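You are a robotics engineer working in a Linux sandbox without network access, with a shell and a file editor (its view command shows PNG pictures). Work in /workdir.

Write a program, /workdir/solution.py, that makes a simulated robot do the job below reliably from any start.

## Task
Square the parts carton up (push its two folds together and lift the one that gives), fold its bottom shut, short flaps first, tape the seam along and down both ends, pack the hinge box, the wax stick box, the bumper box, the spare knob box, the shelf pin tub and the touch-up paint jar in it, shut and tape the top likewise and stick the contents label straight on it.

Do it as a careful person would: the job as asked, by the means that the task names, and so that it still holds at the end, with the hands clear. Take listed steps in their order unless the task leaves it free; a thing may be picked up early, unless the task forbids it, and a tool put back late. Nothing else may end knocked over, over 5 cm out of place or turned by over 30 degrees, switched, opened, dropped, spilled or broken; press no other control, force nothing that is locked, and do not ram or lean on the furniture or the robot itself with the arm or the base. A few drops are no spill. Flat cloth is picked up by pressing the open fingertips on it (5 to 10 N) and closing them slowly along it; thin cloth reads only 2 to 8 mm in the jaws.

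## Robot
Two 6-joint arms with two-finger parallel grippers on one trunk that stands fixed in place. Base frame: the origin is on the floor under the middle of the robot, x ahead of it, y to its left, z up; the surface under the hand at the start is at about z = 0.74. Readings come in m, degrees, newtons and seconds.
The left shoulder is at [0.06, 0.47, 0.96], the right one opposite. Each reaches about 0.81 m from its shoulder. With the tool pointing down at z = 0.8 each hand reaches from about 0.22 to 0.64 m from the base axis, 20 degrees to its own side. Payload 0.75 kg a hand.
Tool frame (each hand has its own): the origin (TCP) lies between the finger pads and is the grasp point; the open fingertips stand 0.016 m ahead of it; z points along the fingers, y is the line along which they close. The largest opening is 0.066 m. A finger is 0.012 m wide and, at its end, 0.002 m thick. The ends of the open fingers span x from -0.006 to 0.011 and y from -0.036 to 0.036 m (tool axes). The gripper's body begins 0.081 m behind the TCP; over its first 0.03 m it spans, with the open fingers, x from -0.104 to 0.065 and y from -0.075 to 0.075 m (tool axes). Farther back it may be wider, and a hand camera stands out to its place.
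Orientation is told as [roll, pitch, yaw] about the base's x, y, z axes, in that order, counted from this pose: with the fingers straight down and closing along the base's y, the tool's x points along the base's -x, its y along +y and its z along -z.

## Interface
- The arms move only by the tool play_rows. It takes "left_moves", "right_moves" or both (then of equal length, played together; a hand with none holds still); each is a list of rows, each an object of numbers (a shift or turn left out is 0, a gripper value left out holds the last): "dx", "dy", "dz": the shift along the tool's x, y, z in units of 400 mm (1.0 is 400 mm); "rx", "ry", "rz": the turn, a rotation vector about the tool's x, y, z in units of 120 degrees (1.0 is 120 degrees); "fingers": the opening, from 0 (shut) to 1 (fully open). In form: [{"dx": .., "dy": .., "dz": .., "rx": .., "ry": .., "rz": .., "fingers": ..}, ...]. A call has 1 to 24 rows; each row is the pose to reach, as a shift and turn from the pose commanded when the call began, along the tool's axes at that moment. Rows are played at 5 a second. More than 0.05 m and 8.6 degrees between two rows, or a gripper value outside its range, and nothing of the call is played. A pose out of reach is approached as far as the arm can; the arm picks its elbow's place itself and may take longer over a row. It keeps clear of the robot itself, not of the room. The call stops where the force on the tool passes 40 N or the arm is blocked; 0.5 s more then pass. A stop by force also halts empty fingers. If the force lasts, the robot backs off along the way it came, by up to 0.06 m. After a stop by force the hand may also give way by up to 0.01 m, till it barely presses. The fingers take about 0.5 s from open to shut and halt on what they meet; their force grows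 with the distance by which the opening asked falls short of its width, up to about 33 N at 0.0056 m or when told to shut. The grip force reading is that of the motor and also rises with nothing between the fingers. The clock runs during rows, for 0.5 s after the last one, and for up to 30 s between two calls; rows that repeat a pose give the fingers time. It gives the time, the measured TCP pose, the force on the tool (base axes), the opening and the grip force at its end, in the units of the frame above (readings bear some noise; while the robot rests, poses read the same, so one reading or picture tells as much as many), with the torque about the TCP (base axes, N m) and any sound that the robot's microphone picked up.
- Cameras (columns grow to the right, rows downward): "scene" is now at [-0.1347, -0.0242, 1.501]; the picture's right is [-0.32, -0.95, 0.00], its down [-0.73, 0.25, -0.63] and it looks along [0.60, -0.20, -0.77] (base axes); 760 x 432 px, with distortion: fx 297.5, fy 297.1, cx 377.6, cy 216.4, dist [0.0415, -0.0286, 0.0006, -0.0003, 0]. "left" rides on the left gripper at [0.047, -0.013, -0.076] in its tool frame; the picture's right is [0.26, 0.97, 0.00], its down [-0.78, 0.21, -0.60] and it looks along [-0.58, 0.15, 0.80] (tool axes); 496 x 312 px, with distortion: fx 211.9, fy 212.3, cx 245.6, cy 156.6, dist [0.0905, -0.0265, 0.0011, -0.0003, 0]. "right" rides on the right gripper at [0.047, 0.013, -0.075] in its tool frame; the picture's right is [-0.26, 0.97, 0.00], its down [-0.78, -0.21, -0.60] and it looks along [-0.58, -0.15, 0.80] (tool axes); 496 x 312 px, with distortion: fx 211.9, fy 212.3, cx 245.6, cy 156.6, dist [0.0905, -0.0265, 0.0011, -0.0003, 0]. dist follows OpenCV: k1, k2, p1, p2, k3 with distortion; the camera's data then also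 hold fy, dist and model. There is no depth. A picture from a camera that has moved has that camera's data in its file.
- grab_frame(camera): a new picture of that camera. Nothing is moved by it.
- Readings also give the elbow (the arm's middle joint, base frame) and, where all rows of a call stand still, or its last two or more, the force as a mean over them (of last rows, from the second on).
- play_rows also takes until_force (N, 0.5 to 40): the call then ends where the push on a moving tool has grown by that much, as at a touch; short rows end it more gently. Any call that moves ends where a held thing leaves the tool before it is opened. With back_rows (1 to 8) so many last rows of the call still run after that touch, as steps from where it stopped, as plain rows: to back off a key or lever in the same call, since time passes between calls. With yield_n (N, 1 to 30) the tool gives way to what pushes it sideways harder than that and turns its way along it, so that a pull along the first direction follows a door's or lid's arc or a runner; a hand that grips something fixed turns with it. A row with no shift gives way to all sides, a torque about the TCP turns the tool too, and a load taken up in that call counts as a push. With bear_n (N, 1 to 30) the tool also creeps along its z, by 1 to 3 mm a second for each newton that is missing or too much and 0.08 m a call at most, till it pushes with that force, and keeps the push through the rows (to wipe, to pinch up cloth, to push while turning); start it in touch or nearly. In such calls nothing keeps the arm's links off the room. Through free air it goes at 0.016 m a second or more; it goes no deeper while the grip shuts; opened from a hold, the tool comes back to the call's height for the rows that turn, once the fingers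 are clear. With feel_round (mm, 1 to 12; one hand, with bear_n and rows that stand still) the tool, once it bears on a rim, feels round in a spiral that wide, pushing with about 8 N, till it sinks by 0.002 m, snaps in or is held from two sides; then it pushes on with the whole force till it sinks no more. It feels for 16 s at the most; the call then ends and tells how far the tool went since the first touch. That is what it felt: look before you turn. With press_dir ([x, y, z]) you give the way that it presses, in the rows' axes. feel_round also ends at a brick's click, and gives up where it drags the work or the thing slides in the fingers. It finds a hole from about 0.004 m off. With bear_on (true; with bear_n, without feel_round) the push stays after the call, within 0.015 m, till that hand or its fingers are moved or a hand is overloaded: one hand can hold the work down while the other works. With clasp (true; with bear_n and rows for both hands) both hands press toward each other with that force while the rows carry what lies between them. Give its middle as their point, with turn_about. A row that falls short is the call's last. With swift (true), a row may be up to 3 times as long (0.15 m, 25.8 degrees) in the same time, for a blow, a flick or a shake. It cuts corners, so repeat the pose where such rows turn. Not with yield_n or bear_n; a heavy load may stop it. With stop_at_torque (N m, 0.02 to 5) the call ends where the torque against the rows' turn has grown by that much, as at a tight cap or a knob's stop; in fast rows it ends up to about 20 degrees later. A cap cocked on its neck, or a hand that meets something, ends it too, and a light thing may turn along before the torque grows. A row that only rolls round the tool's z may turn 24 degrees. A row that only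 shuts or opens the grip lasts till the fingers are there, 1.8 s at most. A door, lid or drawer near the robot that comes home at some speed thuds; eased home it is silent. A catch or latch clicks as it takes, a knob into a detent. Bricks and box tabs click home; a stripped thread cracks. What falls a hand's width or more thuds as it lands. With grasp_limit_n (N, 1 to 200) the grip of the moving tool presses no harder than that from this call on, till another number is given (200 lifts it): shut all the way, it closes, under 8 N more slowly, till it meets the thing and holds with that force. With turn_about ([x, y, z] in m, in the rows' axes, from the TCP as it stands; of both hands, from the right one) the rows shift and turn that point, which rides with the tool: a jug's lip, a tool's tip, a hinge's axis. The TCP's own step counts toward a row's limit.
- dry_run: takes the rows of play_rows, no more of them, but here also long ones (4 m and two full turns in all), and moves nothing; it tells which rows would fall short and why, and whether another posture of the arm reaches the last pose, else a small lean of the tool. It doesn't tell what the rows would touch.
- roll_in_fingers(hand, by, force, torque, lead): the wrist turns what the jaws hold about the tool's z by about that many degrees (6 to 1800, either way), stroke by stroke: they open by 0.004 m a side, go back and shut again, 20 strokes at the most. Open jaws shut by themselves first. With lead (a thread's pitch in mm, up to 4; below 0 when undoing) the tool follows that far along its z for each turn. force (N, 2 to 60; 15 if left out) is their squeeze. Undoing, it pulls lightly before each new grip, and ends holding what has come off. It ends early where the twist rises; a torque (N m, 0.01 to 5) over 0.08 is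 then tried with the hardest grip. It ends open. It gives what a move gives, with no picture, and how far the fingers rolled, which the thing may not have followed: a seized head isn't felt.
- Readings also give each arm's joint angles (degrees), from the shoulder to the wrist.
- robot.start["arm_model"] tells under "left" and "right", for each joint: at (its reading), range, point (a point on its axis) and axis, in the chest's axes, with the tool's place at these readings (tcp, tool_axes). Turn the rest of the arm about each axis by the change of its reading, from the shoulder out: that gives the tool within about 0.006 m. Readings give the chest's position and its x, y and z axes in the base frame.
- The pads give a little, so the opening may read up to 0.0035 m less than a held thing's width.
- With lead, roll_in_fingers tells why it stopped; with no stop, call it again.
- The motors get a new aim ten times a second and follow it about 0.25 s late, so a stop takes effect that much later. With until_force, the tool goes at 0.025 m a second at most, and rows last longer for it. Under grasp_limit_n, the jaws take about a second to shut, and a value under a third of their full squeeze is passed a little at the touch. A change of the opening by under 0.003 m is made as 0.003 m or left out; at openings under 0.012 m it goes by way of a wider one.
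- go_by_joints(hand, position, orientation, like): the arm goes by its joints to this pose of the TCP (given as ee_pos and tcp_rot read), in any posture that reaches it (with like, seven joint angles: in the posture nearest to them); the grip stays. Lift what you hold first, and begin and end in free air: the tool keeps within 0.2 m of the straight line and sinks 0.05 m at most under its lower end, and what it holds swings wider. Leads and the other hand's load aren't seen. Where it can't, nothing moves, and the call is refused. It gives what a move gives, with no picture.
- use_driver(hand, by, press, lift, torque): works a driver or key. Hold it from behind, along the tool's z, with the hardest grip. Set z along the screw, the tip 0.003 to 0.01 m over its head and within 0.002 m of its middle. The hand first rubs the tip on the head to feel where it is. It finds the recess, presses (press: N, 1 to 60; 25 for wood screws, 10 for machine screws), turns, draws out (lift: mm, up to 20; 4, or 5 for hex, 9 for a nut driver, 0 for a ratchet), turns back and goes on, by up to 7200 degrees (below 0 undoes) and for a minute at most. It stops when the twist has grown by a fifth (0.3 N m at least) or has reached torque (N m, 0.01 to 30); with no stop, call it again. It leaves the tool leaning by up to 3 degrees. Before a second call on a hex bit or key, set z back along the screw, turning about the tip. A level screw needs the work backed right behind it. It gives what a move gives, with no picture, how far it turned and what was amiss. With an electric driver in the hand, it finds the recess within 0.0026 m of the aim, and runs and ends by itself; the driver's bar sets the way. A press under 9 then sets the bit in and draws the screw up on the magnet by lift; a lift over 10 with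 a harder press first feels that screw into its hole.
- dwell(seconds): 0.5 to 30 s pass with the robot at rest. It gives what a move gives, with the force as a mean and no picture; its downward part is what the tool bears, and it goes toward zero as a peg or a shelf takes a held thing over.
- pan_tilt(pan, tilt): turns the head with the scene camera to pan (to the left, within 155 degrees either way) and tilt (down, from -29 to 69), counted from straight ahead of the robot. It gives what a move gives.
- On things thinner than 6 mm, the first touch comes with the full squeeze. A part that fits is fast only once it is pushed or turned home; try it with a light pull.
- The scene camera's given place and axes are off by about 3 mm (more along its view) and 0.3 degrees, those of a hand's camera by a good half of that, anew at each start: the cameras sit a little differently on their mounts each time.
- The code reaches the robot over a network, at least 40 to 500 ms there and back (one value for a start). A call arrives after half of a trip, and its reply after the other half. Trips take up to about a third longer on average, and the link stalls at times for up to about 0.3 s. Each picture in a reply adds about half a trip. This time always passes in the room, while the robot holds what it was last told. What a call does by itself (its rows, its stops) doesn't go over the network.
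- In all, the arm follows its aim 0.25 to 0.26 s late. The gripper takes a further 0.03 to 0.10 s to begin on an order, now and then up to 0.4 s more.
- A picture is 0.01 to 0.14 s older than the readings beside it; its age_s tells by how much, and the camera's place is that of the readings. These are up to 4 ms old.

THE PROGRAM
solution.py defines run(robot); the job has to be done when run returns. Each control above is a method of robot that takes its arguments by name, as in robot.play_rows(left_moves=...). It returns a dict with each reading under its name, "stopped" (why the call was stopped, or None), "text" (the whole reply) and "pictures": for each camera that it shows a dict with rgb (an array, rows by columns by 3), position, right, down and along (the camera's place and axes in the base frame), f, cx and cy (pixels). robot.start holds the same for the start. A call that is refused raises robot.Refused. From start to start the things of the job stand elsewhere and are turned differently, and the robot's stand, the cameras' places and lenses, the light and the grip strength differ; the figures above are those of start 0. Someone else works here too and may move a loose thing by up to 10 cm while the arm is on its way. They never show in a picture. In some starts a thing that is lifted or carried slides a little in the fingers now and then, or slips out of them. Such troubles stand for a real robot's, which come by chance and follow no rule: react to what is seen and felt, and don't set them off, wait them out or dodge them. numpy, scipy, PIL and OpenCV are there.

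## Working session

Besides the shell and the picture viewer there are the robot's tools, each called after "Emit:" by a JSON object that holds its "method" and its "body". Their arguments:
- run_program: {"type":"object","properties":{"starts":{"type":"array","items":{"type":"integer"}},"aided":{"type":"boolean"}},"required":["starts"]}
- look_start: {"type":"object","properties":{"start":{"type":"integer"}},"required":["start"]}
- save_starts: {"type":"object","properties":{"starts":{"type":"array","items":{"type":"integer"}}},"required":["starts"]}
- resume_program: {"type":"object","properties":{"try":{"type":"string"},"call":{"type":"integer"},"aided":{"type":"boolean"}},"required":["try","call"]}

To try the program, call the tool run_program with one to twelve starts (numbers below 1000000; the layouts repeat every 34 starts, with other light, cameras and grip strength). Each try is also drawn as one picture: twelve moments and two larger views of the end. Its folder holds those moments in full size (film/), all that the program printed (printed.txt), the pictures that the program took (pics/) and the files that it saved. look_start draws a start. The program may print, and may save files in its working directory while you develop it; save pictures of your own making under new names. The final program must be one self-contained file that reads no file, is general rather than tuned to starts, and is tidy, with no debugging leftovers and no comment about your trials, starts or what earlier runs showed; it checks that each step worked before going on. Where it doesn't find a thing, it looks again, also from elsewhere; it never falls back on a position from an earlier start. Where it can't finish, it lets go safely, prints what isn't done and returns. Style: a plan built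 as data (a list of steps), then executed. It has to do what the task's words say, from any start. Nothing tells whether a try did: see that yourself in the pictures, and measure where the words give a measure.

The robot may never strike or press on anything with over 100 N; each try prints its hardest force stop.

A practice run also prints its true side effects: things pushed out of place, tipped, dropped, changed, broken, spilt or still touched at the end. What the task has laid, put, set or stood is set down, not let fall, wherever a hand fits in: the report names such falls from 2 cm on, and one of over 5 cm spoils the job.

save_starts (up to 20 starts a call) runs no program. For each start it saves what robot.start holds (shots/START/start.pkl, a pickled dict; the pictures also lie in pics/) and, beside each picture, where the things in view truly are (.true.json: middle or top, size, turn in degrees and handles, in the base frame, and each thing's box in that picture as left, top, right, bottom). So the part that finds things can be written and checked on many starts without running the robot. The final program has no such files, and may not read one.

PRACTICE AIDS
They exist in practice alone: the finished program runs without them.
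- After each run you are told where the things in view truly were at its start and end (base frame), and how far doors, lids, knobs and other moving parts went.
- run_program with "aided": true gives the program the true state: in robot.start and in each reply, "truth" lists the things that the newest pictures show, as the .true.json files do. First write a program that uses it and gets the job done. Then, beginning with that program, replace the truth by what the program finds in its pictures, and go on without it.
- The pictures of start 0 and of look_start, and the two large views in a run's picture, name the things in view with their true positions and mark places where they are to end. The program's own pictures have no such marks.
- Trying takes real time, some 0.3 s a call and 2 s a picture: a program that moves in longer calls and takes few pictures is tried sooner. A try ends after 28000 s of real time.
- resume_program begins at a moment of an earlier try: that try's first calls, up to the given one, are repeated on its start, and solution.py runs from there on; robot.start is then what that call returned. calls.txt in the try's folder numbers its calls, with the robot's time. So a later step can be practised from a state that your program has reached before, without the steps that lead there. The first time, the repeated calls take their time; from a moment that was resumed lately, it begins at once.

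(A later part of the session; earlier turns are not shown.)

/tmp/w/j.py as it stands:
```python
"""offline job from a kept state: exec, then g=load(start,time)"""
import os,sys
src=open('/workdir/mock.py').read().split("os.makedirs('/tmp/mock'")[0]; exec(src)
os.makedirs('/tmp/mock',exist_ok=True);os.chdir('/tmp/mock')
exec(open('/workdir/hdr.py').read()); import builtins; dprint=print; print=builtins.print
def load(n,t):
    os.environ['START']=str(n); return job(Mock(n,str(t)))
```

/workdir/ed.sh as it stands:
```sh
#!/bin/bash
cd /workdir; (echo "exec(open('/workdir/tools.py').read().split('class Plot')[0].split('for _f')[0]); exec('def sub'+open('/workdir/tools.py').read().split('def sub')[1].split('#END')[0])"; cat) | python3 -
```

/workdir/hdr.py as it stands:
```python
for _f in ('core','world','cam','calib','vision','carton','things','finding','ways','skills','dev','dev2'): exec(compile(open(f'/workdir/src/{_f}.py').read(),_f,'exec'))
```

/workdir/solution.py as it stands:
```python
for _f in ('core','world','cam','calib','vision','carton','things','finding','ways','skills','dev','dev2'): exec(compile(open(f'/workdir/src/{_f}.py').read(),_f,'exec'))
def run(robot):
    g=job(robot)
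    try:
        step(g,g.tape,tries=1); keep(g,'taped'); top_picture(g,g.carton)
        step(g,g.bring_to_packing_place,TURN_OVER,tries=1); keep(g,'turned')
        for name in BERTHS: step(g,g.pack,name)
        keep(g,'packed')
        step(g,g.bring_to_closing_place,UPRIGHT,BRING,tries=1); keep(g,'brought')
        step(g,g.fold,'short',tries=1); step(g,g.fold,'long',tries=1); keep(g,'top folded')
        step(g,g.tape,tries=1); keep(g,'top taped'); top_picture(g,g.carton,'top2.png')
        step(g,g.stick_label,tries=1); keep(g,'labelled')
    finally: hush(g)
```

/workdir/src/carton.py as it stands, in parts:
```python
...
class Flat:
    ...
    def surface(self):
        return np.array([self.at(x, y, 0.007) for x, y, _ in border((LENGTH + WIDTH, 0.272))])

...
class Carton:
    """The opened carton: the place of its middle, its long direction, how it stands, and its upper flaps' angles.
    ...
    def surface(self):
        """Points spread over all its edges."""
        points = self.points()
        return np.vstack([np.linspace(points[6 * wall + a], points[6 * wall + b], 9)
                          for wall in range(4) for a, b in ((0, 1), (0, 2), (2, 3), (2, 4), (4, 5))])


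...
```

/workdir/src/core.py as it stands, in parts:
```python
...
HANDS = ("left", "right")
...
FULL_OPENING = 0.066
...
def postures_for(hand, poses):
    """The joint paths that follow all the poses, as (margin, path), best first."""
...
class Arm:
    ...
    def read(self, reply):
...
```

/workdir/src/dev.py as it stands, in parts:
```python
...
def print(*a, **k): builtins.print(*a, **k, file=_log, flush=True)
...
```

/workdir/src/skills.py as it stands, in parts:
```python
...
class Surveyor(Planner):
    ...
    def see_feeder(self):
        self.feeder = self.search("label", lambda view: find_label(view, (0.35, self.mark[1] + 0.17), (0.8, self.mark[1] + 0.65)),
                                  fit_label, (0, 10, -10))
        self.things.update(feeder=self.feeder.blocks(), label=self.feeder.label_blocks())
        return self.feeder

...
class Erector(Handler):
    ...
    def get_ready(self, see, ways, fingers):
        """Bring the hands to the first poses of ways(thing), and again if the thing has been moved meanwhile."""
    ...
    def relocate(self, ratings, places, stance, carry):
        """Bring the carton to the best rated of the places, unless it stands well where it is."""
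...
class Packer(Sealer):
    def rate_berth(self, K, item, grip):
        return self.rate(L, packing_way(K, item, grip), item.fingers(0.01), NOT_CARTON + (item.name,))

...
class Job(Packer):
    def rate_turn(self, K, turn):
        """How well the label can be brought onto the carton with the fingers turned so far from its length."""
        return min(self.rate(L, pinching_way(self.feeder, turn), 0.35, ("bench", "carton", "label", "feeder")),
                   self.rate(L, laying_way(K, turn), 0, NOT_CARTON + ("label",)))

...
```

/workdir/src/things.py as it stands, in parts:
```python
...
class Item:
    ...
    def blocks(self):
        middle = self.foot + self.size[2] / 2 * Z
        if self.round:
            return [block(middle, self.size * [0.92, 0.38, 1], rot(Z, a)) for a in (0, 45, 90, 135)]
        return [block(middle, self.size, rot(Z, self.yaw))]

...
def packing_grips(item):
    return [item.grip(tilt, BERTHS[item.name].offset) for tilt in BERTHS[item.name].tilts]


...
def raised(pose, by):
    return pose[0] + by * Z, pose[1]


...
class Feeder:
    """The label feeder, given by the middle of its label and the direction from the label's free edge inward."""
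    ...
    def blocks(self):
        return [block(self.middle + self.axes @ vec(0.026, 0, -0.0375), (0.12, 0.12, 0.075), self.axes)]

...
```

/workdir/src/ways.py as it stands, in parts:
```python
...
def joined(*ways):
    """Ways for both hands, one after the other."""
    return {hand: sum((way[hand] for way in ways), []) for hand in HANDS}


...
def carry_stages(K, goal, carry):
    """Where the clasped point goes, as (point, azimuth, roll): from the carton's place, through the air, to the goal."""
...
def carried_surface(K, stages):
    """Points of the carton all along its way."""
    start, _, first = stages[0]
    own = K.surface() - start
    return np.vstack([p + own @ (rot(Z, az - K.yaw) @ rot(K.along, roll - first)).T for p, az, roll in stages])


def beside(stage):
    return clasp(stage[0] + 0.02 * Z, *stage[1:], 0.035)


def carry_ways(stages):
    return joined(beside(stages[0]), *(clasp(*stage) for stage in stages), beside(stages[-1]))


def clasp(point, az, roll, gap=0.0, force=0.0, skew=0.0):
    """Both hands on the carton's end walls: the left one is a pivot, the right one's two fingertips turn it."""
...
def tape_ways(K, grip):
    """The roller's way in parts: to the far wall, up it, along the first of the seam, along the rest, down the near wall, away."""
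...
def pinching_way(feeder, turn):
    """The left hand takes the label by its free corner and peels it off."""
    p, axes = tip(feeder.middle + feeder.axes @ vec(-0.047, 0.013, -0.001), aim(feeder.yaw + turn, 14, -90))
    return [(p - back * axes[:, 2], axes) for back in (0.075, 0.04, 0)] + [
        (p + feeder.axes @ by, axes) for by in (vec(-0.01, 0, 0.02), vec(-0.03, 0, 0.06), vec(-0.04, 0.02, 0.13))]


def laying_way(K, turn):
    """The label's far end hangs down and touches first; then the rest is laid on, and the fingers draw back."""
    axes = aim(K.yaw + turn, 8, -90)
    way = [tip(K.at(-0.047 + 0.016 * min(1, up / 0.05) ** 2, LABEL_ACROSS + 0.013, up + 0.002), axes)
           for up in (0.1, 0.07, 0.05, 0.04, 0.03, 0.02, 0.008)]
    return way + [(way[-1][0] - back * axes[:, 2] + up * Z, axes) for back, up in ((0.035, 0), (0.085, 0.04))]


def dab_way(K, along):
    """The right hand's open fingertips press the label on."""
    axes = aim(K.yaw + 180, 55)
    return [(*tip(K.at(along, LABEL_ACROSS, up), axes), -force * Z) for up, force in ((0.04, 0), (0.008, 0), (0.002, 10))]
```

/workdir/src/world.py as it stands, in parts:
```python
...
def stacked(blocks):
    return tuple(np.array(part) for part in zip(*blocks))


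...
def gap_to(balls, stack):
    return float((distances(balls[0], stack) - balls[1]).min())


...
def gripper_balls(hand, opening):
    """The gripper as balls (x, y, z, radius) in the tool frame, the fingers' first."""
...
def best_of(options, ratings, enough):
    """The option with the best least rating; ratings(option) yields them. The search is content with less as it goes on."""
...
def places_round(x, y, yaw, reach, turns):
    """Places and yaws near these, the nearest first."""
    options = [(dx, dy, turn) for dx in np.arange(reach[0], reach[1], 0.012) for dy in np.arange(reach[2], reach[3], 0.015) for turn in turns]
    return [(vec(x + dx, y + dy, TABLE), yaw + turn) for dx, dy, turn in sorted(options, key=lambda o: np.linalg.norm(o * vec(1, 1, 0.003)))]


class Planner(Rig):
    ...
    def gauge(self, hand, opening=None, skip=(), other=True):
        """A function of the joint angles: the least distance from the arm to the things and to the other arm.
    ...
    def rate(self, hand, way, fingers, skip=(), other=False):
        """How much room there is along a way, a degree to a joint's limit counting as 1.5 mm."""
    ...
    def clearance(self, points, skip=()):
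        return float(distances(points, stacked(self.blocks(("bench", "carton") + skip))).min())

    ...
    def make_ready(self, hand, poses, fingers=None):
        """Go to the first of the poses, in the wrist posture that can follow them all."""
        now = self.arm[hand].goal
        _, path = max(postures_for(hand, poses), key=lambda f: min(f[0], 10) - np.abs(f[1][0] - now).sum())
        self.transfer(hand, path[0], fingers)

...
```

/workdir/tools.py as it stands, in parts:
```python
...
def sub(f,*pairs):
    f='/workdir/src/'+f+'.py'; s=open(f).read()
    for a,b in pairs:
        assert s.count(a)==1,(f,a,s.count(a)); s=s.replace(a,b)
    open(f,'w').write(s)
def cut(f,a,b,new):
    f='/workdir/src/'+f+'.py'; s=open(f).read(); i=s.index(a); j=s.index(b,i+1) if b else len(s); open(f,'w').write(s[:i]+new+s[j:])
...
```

```bash
cd /workdir; ./ed.sh <<'E'
sub('world',('''    def rate_both(self''','''    @staticmethod
    def reach(hand, way):
        """Like rate, for the joints alone."""
        try:
            return 0.0015 * postures_for(hand, way)[0][0]
        except OutOfReach:
            return -1.0

    def rate_both(self'''))
sub('ways',("    parts = ([(0.16, -tail + 0.01, start), (0.14, -tail, start)],","    parts = ([(0.17, -tail + 0.04, start), (0.16, -tail + 0.01, start), (0.14, -tail, start)],"))
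sub('skills',('''        way, self.held[R] = sum(tape_ways(K, GUN_GRIP), []), GUN_HELD
        rating = min(self.rate(R, part, 0.33, NOT_CARTON + ("gun",)) + spare for part, spare in ((way[:4], 0.016), (way[3:], 0)))
        self.held[R] = None
''','''        way = sum(tape_ways(K, GUN_GRIP), [])
        yield self.reach(R, way) - 0.005
        held, self.held[R] = self.held[R], GUN_HELD
        rating = min(self.rate(R, part, 0.33, NOT_CARTON + ("gun",)) + spare for part, spare in ((way[:5], 0.016), (way[4:], 0)))
        self.held[R] = held
'''),
('''        yield self.clearance(carried_surface(K, stages)) - 0.005
        yield self.rate_both(carry_ways(stages), CLASP_FINGERS, NOT_CARTON)
''','''        yield min(0.02, self.clearance(carried_surface(K, stages)) - 0.005) + max(0, 0.02 - self.clearance(K.surface()))
        ways = carry_ways(stages)
        yield min(self.reach(hand, ways[hand]) for hand in HANDS) + 0.005
        yield self.rate_both({hand: way[5:] for hand, way in ways.items()}, CLASP_FINGERS, NOT_CARTON)
'''),
('''            yield max(self.rate_berth(K, item, grip) for grip in packing_grips(item))
''','''            yield max(self.rate_berth(K, item, grip) for grip in packing_grips(item))
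        stage = carry_stages(K, K, BRING)[0]
        yield self.rate_both(joined(beside(stage), clasp(*stage)), CLASP_FINGERS, NOT_CARTON)
'''),
('''        way = sum(tape_ways(K, self.gun_grip), [])
        self.make_ready(R, [raised(way[0], 0.03)] + way)
''','''        self.make_ready(R, sum(tape_ways(K, self.gun_grip), []))
'''))
E
time T=70 python3 mock.py 5 640.9 2>&1 | grep -v '!!\|no truth\|unseen' | tail -30
```

```text
Traceback (most recent call last):
  File "/workdir/mock.py", line 32, in <module>
    runpy.run_path('/workdir/solution.py')['run'](Mock(n,sys.argv[2] if len(sys.argv)>2 else None));print('mock ok');os.system('grep -v see log.txt|tail -${T:-25}|cut -c1-170')
    ~~~~~~~~~~~~~~~~~~~~~~~~~~~~~~~~~~~~~~~~~~~~~^^^^^^^^^^^^^^^^^^^^^^^^^^^^^^^^^^^^^^^^^^^^^^^^^^
  File "/workdir/solution.py", line 12, in run
    step(g,g.stick_label,tries=1); keep(g,'labelled')
    ~~~~^^^^^^^^^^^^^^^^^^^^^^^^^
  File "dev2", line 63, in step
  File "skills", line 601, in stick_label
  File "skills", line 277, in get_ready
  File "world", line 242, in make_ready
  File "core", line 177, in postures_for
  File "core", line 137, in ik
<run_path>.OutOfReach: the left arm does not reach [ 0.42  -0.08   0.947]
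real	0m36.885s
user	0m32.336s
sys	0m0.808s
```

```bash
cd /workdir; cat > /tmp/w/t4.py <<'E'
exec(open('/tmp/w/j.py').read())
g=load(5,553.0)
for h,a in g.arm.items(): a.offset=np.zeros(6)
MOUNT.update(NOMINAL)
for n in list(g.things):
    if n not in ('robot','bench'): del g.things[n]
K=Carton(vec(.378,-.125,0),-66,UPRIGHT,(90,90)); st=stacked(K.blocks())
print('finger clearance to carton', [(t,round(1000*min(gap_to((p+gripper_balls(L,.003)[4:,:3]@A.T,gripper_balls(L,.003)[4:,3]),st) for p,A in laying_way(K,t)))) for t in range(-90,1,10)])
for x in (.33,.378,.41):
  for y in (-.17,-.125,-.08,-.03):
    print(x,y,' | '.join(f"{yaw}:"+' '.join(f"{max(-9,1000*g.rate(L,laying_way(Carton(vec(x,y,0),yaw,UPRIGHT),t),0,NOT_CARTON)):3.0f}" for t in (-35,-45,-55,-65))+f" R{1000*min(g.rate(R,dab_way(Carton(vec(x,y,0),yaw,UPRIGHT),a),.7,NOT_CARTON) for a in (-.048,.046)):.0f}" for yaw in (-78,-66,-54,-42)))
print('pinch')
for x,y,yaw in ((.59,.005,0),(.551,.021,-19),(.52,-.04,-17),(.505,.017,-5),(.641,.088,-12),(.568,-.141,-9),(.597,.027,11),(.59,-.045,0),(.64,-.05,10),(.61,-.14,10),(.55,-.12,-19)):
    g.feeder=Feeder(vec(x,y,0),yaw); g.things['feeder']=g.feeder.blocks()
    for c in (None,K):
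        g.things['carton']=c.blocks() if c else []
        print(x,y,yaw,' '.join(f"{max(-99,1000*g.rate(L,pinching_way(g.feeder,t),.35,('bench',))):3.0f}" for t in (-15,-25,-35,-45,-55,-65,-75,-85)),end=' | ')
    print()
E
python3 /tmp/w/t4.py
```

```text
finger clearance to carton [(-90, 1), (-80, 1), (-70, 1), (-60, 1), (-50, 1), (-40, -2), (-30, -5), (-20, -5), (-10, -5), (0, -5)]
0.33 -0.17 -78:  8  -9  -9  -9 R60 | -66: 23  15   3  -9 R64 | -54: 32  27  20  11 R61 | -42: 38  35  31  24 R53
0.33 -0.125 -78: 17   6  -9  -9 R59 | -66: 29  22  13  -9 R60 | -54: 38  33  27  19 R56 | -42: 43  40  36  31 R47
0.33 -0.08 -78: 24  15   0  -9 R57 | -66: 35  28  21  10 R52 | -54: 43  38  33  26 R48 | -42: 48  45  41  36 R40
0.33 -0.03 -78: 30  22  10  -9 R48 | -66: 40  34  27  17 R43 | -54: 47  43  37  31 R37 | -42: 51  49  45  41 R29
0.378 -0.17 -78: -9  -9  -9  -9 R61 | -66: 14   3  -9  -9 R57 | -54: 26  20  11  -9 R50 | -42: 33  29  24  16 R41
0.378 -0.125 -78:  5  -9  -9  -9 R55 | -66: 22  13  -9  -9 R51 | -54: 32  26  19   8 R45 | -42: 39  35  30  24 R35
0.378 -0.08 -78: 14   1  -9  -9 R48 | -66: 28  20   9  -9 R43 | -54: 37  32  25  16 R38 | -42: 43  40  35  29 R26
0.378 -0.03 -78: 21  10  -9  -9 R38 | -66: 33  26  17   3 R32 | -54: 42  37  30  23 R25 | -42: 48  44  40  34 R8
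0.41 -0.17 -78: -9  -9  -9  -9 R55 | -66:  7  -9  -9  -9 R50 | -54: 21  13   2  -9 R42 | -42: 29  25  19   9 R32
0.41 -0.125 -78: -9  -9  -9  -9 R49 | -66: 15   4  -9  -9 R44 | -54: 28  21  12  -9 R36 | -42: 35  31  25  18 R24
0.41 -0.08 -78:  5  -9  -9  -9 R41 | -66: 22  13  -9  -9 R35 | -54: 33  27  19   8 R28 | -42: 40  36  31  24 R11
0.41 -0.03 -78: 13  -9  -9  -9 R30 | -66: 27  19   8  -9 R23 | -54: 37  32  25  16 R13 | -42: 44  41  36  29 R-1000
pinch
0.59 0.005 0  15  15  15  16  15  14  13   7 | 0.59 0.005 0  -6   5  14  16  15  14  13   7 | 
0.551 0.021 -19  15  15  15  16  15  14  13   7 | 0.551 0.021 -19  15  15  15  16  15  14  13   7 | 
0.52 -0.04 -17  15  15  15  16  15  14  13   7 | 0.52 -0.04 -17 -11  -3   7  16  15  14  13   7 | 
0.505 0.017 -5  15  15  15  16  15  14  13   7 | 0.505 0.017 -5   9  15  15  16  15  14  13   7 | 
0.641 0.088 -12  15  15  15  16  15  14   7 -99 | 0.641 0.088 -12  15  15  15  16  15  14   7 -99 | 
0.568 -0.141 -9 -99   4   8   9   7   2 -99 -99 | 0.568 -0.141 -9 -99 -30 -30 -18 -11  -1 -99 -99 | 
0.597 0.027 11  15  15  15  16  15  14  13   7 | 0.597 0.027 11 -13  -1  12  16  15  14  13   7 | 
0.59 -0.045 0  13  15  15  16  15  14  13   6 | 0.59 -0.045 0 -30 -24  -8   4  15  14  13   6 | 
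0.64 -0.05 10 -99   0   7  11  12  11   6 -99 | 0.64 -0.05 10 -99 -21 -10  11  12  11   6 -99 | 
0.61 -0.14 10 -99 -99 -99 -99 -99 -99 -99 -99 | 0.61 -0.14 10 -99 -99 -99 -99 -99 -99 -99 -99 | 
0.55 -0.12 -19  14  15  15  15  11   4 -99 -99 | 0.55 -0.12 -19 -30 -30 -19 -11  -2   4 -99 -99 | 
```

```bash
cd /workdir; ./ed.sh <<'E'
sub('world',("    def gauge(self, hand, opening=None, skip=(), other=True):","    def gauge(self, hand, opening=None, skip=(), other=True, more=()):"),
("stack = stacked(self.blocks(skip))\n        mate","stack = stacked(self.blocks(skip) + list(more))\n        mate"),
("    def rate(self, hand, way, fingers, skip=(), other=False):","    def rate(self, hand, way, fingers, skip=(), more=()):"),
("room = self.gauge(hand, fingers * FULL_OPENING, skip, other)","room = self.gauge(hand, fingers * FULL_OPENING, skip, False, more)"))
cut('skills',"    def rate_turn","        feeder = self.get_ready(self.see_feeder",'''    def label_turn(self, K):
        """The rating of the best turn of the fingers from the label's length, for bringing it onto the carton, and that turn."""
        return max((min(0.012, self.rate(L, laying_way(K, turn), 0, NOT_CARTON + ("label",)) + 0.002) - 0.00003 * abs(turn + 57), turn)
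                   for turn in range(-70, -44, 5) if turn == -55
                   or self.rate(L, pinching_way(self.feeder, turn), 0.35, NOT_CARTON + ("label",), K.blocks()) > 0.005)

''')
cut('skills',"    def label_turn","        feeder = self.get_ready(self.see_feeder",'''    def rate_turn(self, K, turn):
        """How well the label can be brought onto the carton with the fingers turned so far from its length."""
        skip = NOT_CARTON + ("label",)
        return min(self.rate(L, laying_way(K, turn), 0, skip), self.rate(L, pinching_way(self.feeder, turn), 0.35, skip, K.blocks()) + 0.002)

    def label_ratings(self, K):
        yield self.clearance(K.surface()) - 0.005
        yield self.rate(R, dab_way(K, 0.046) + dab_way(K, -0.048), 0.7, NOT_CARTON)
        yield best_of(LABEL_TURNS, lambda turn: [self.rate_turn(K, turn)], 0.014)[0]

    def bring_to_label_place(self):
        self.see_feeder()
        self.relocate(self.label_ratings, places_round(0.355, -0.15, -56, (-0.036, 0.03, -0.06, 0.065), (0, -5, 5, -10)), UPRIGHT, BRING)

    def stick_label(self):
        self.bring_to_label_place()
        K = self.carton
        _, turn = best_of(LABEL_TURNS, lambda turn: [self.rate_turn(K, turn)], 0.014); print('  turn', turn, _)
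''')
sub('skills',("class Job(Packer):","LABEL_TURNS = (-55, -60, -50, -65, -45, -70)\n\n\nclass Job(Packer):"))
sub('world',("    print('  best', round(best[0], 4), count)  # DEV\n","    if count > 6 or not isinstance(option, int): print('  best', round(best[0], 4), count)  # DEV\n"))
E
time T=90 python3 mock.py 5 640.9 2>&1 | grep -v '!!\|no truth\|unseen' | tail -30
```

```text
== pack ('hinge box',) t=-1
  width 0.044
  in hand [0. 0. 0.] [0. 0. 0.] 1
== pack ('touch-up paint jar',) t=-1
  width 0.041
  in hand [0. 0. 0.] [0. 0. 0.] 1
== pack ('shelf pin tub',) t=-1
  width 0.041
  in hand [0. 0. 0.] [0. 0. 0.] 1
== pack ('spare knob box',) t=-1
  width 0.042
  in hand [0. 0. 0.] [0. 0. 0.] 1
== bring_to_closing_place ('standing on its bottom', Carry(roll=180, turn=0, up=0.025, top=0.85, force=15)) t=-1
  best 0.0106 92
  goal [ 0.366 -0.14   0.792] -70
== fold ('short',) t=-1
== fold ('long',) t=-1
== tape () t=-1
  tilt 8
  tilt 8
  tilt 8
  gun 0.022 17.5
  gun grip [0.056 0.    0.003] [0. 0. 0.] 1
  tilt 8
  gun grip [0.056 0.    0.003] [0. 0. 0.] 1
  tilt 8
== stick_label () t=-1
  turn -45 0.007530346096610777
0.001
mock ok
real	0m31.305s
user	0m30.098s
sys	0m0.849s
```

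Emit:
{"method": "resume_program", "body": {"try": "079_start5", "call": 311, "aided": true}}

```text
start 5: the program ran to its end; ended at 1693 s after 514 calls; force stops 5, the hardest at 40 N; side effects: none; picture: runs/083_start5/film.png
truly, at the start (base frame, m): parts carton middle [0.435, -0.283, 0.742], turned -98.0 degrees; hinge box middle [0.349, 0.115, 0.76], turned 85.0 degrees; parts carton inside top [0.391, -0.276, 0.828], turned -98.0 degrees; wax stick box middle [0.358, -0.03, 0.751], turned 105.0 degrees; bumper box middle [0.633, 0.079, 0.75], turned 10.0 degrees; spare knob box middle [0.427, -0.01, 0.76], turned 77.0 degrees; shelf pin tub middle [0.508, 0.094, 0.757], turned 37.0 degrees; touch-up paint jar middle [0.442, 0.076, 0.761], turned 1.0 degrees; contents label middle [0.52, -0.04, 0.815], turned -107.0 degrees; parts carton left bottom flap middle [0.351, -0.235, 0.749], turned to 0.0 degrees (shut 90.0, open 0.0); parts carton front bottom flap middle [0.342, -0.269, 0.742], turned to 0.0 degrees (shut 90.0, open 0.0); parts carton left wall middle [0.44, -0.248, 0.749], turned to 2.0 degrees (shut 90.0, open 0.0); parts carton back bottom flap middle [0.318, -0.438, 0.752], turned to 0.0 degrees (shut 90.0, open 0.0); parts carton back wall middle [0.411, -0.451, 0.752], turned to 178.0 degrees (shut 90.0, open 0.0); parts carton left top flap middle [0.529, -0.261, 0.749], turned to 0.0 degrees (shut 90.0, open 0.0); green light lead middle [0.396, 0.22, 0.743]
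truly, at the end (base frame, m): parts carton middle [0.459, -0.113, 0.792], turned -66.0 degrees; contents label middle [0.423, -0.133, 0.845], turned -156.0 degrees
truly, parts that move: parts carton left bottom flap turns from 90 (shut) to 0 (open) degrees: 0 at the start, 0 to 90.1 on the way, 89.7 at the end; parts carton front bottom flap turns from 90 (shut) to 0 (open) degrees: 0 at the start, 0 to 90.3 on the way, 90 at the end; parts carton left wall turns from 90 (shut) to 0 (open) degrees: 2 at the start, 2 to 89.8 on the way, 89.8 at the end; parts carton back bottom flap turns from 90 (shut) to 0 (open) degrees: 0 at the start, 0 to 90.3 on the way, 90 at the end; parts carton back wall turns from 90 (shut) to 0 (open) degrees: 178 at the start, 90.2 to 178 on the way, 90.2 at the end; parts carton left top flap turns from 90 (shut) to 0 (open) degrees: 0 at the start, 0 to 138.7 on the way, 89.9 at the end; parts carton right bottom flap turns from 90 (shut) to 0 (open) degrees: 88.1 at the start, 88.1 to 90 on the way, 89.7 at the end; parts carton back top flap turns from 90 (shut) to 0 (open) degrees: -0.8 at the start, -0.8 to 90.3 on the way, 89.7 at the end
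dev:50: UserWarning: Optimal rotation is not uniquely or poorly defined for the given sets of vectors.
```

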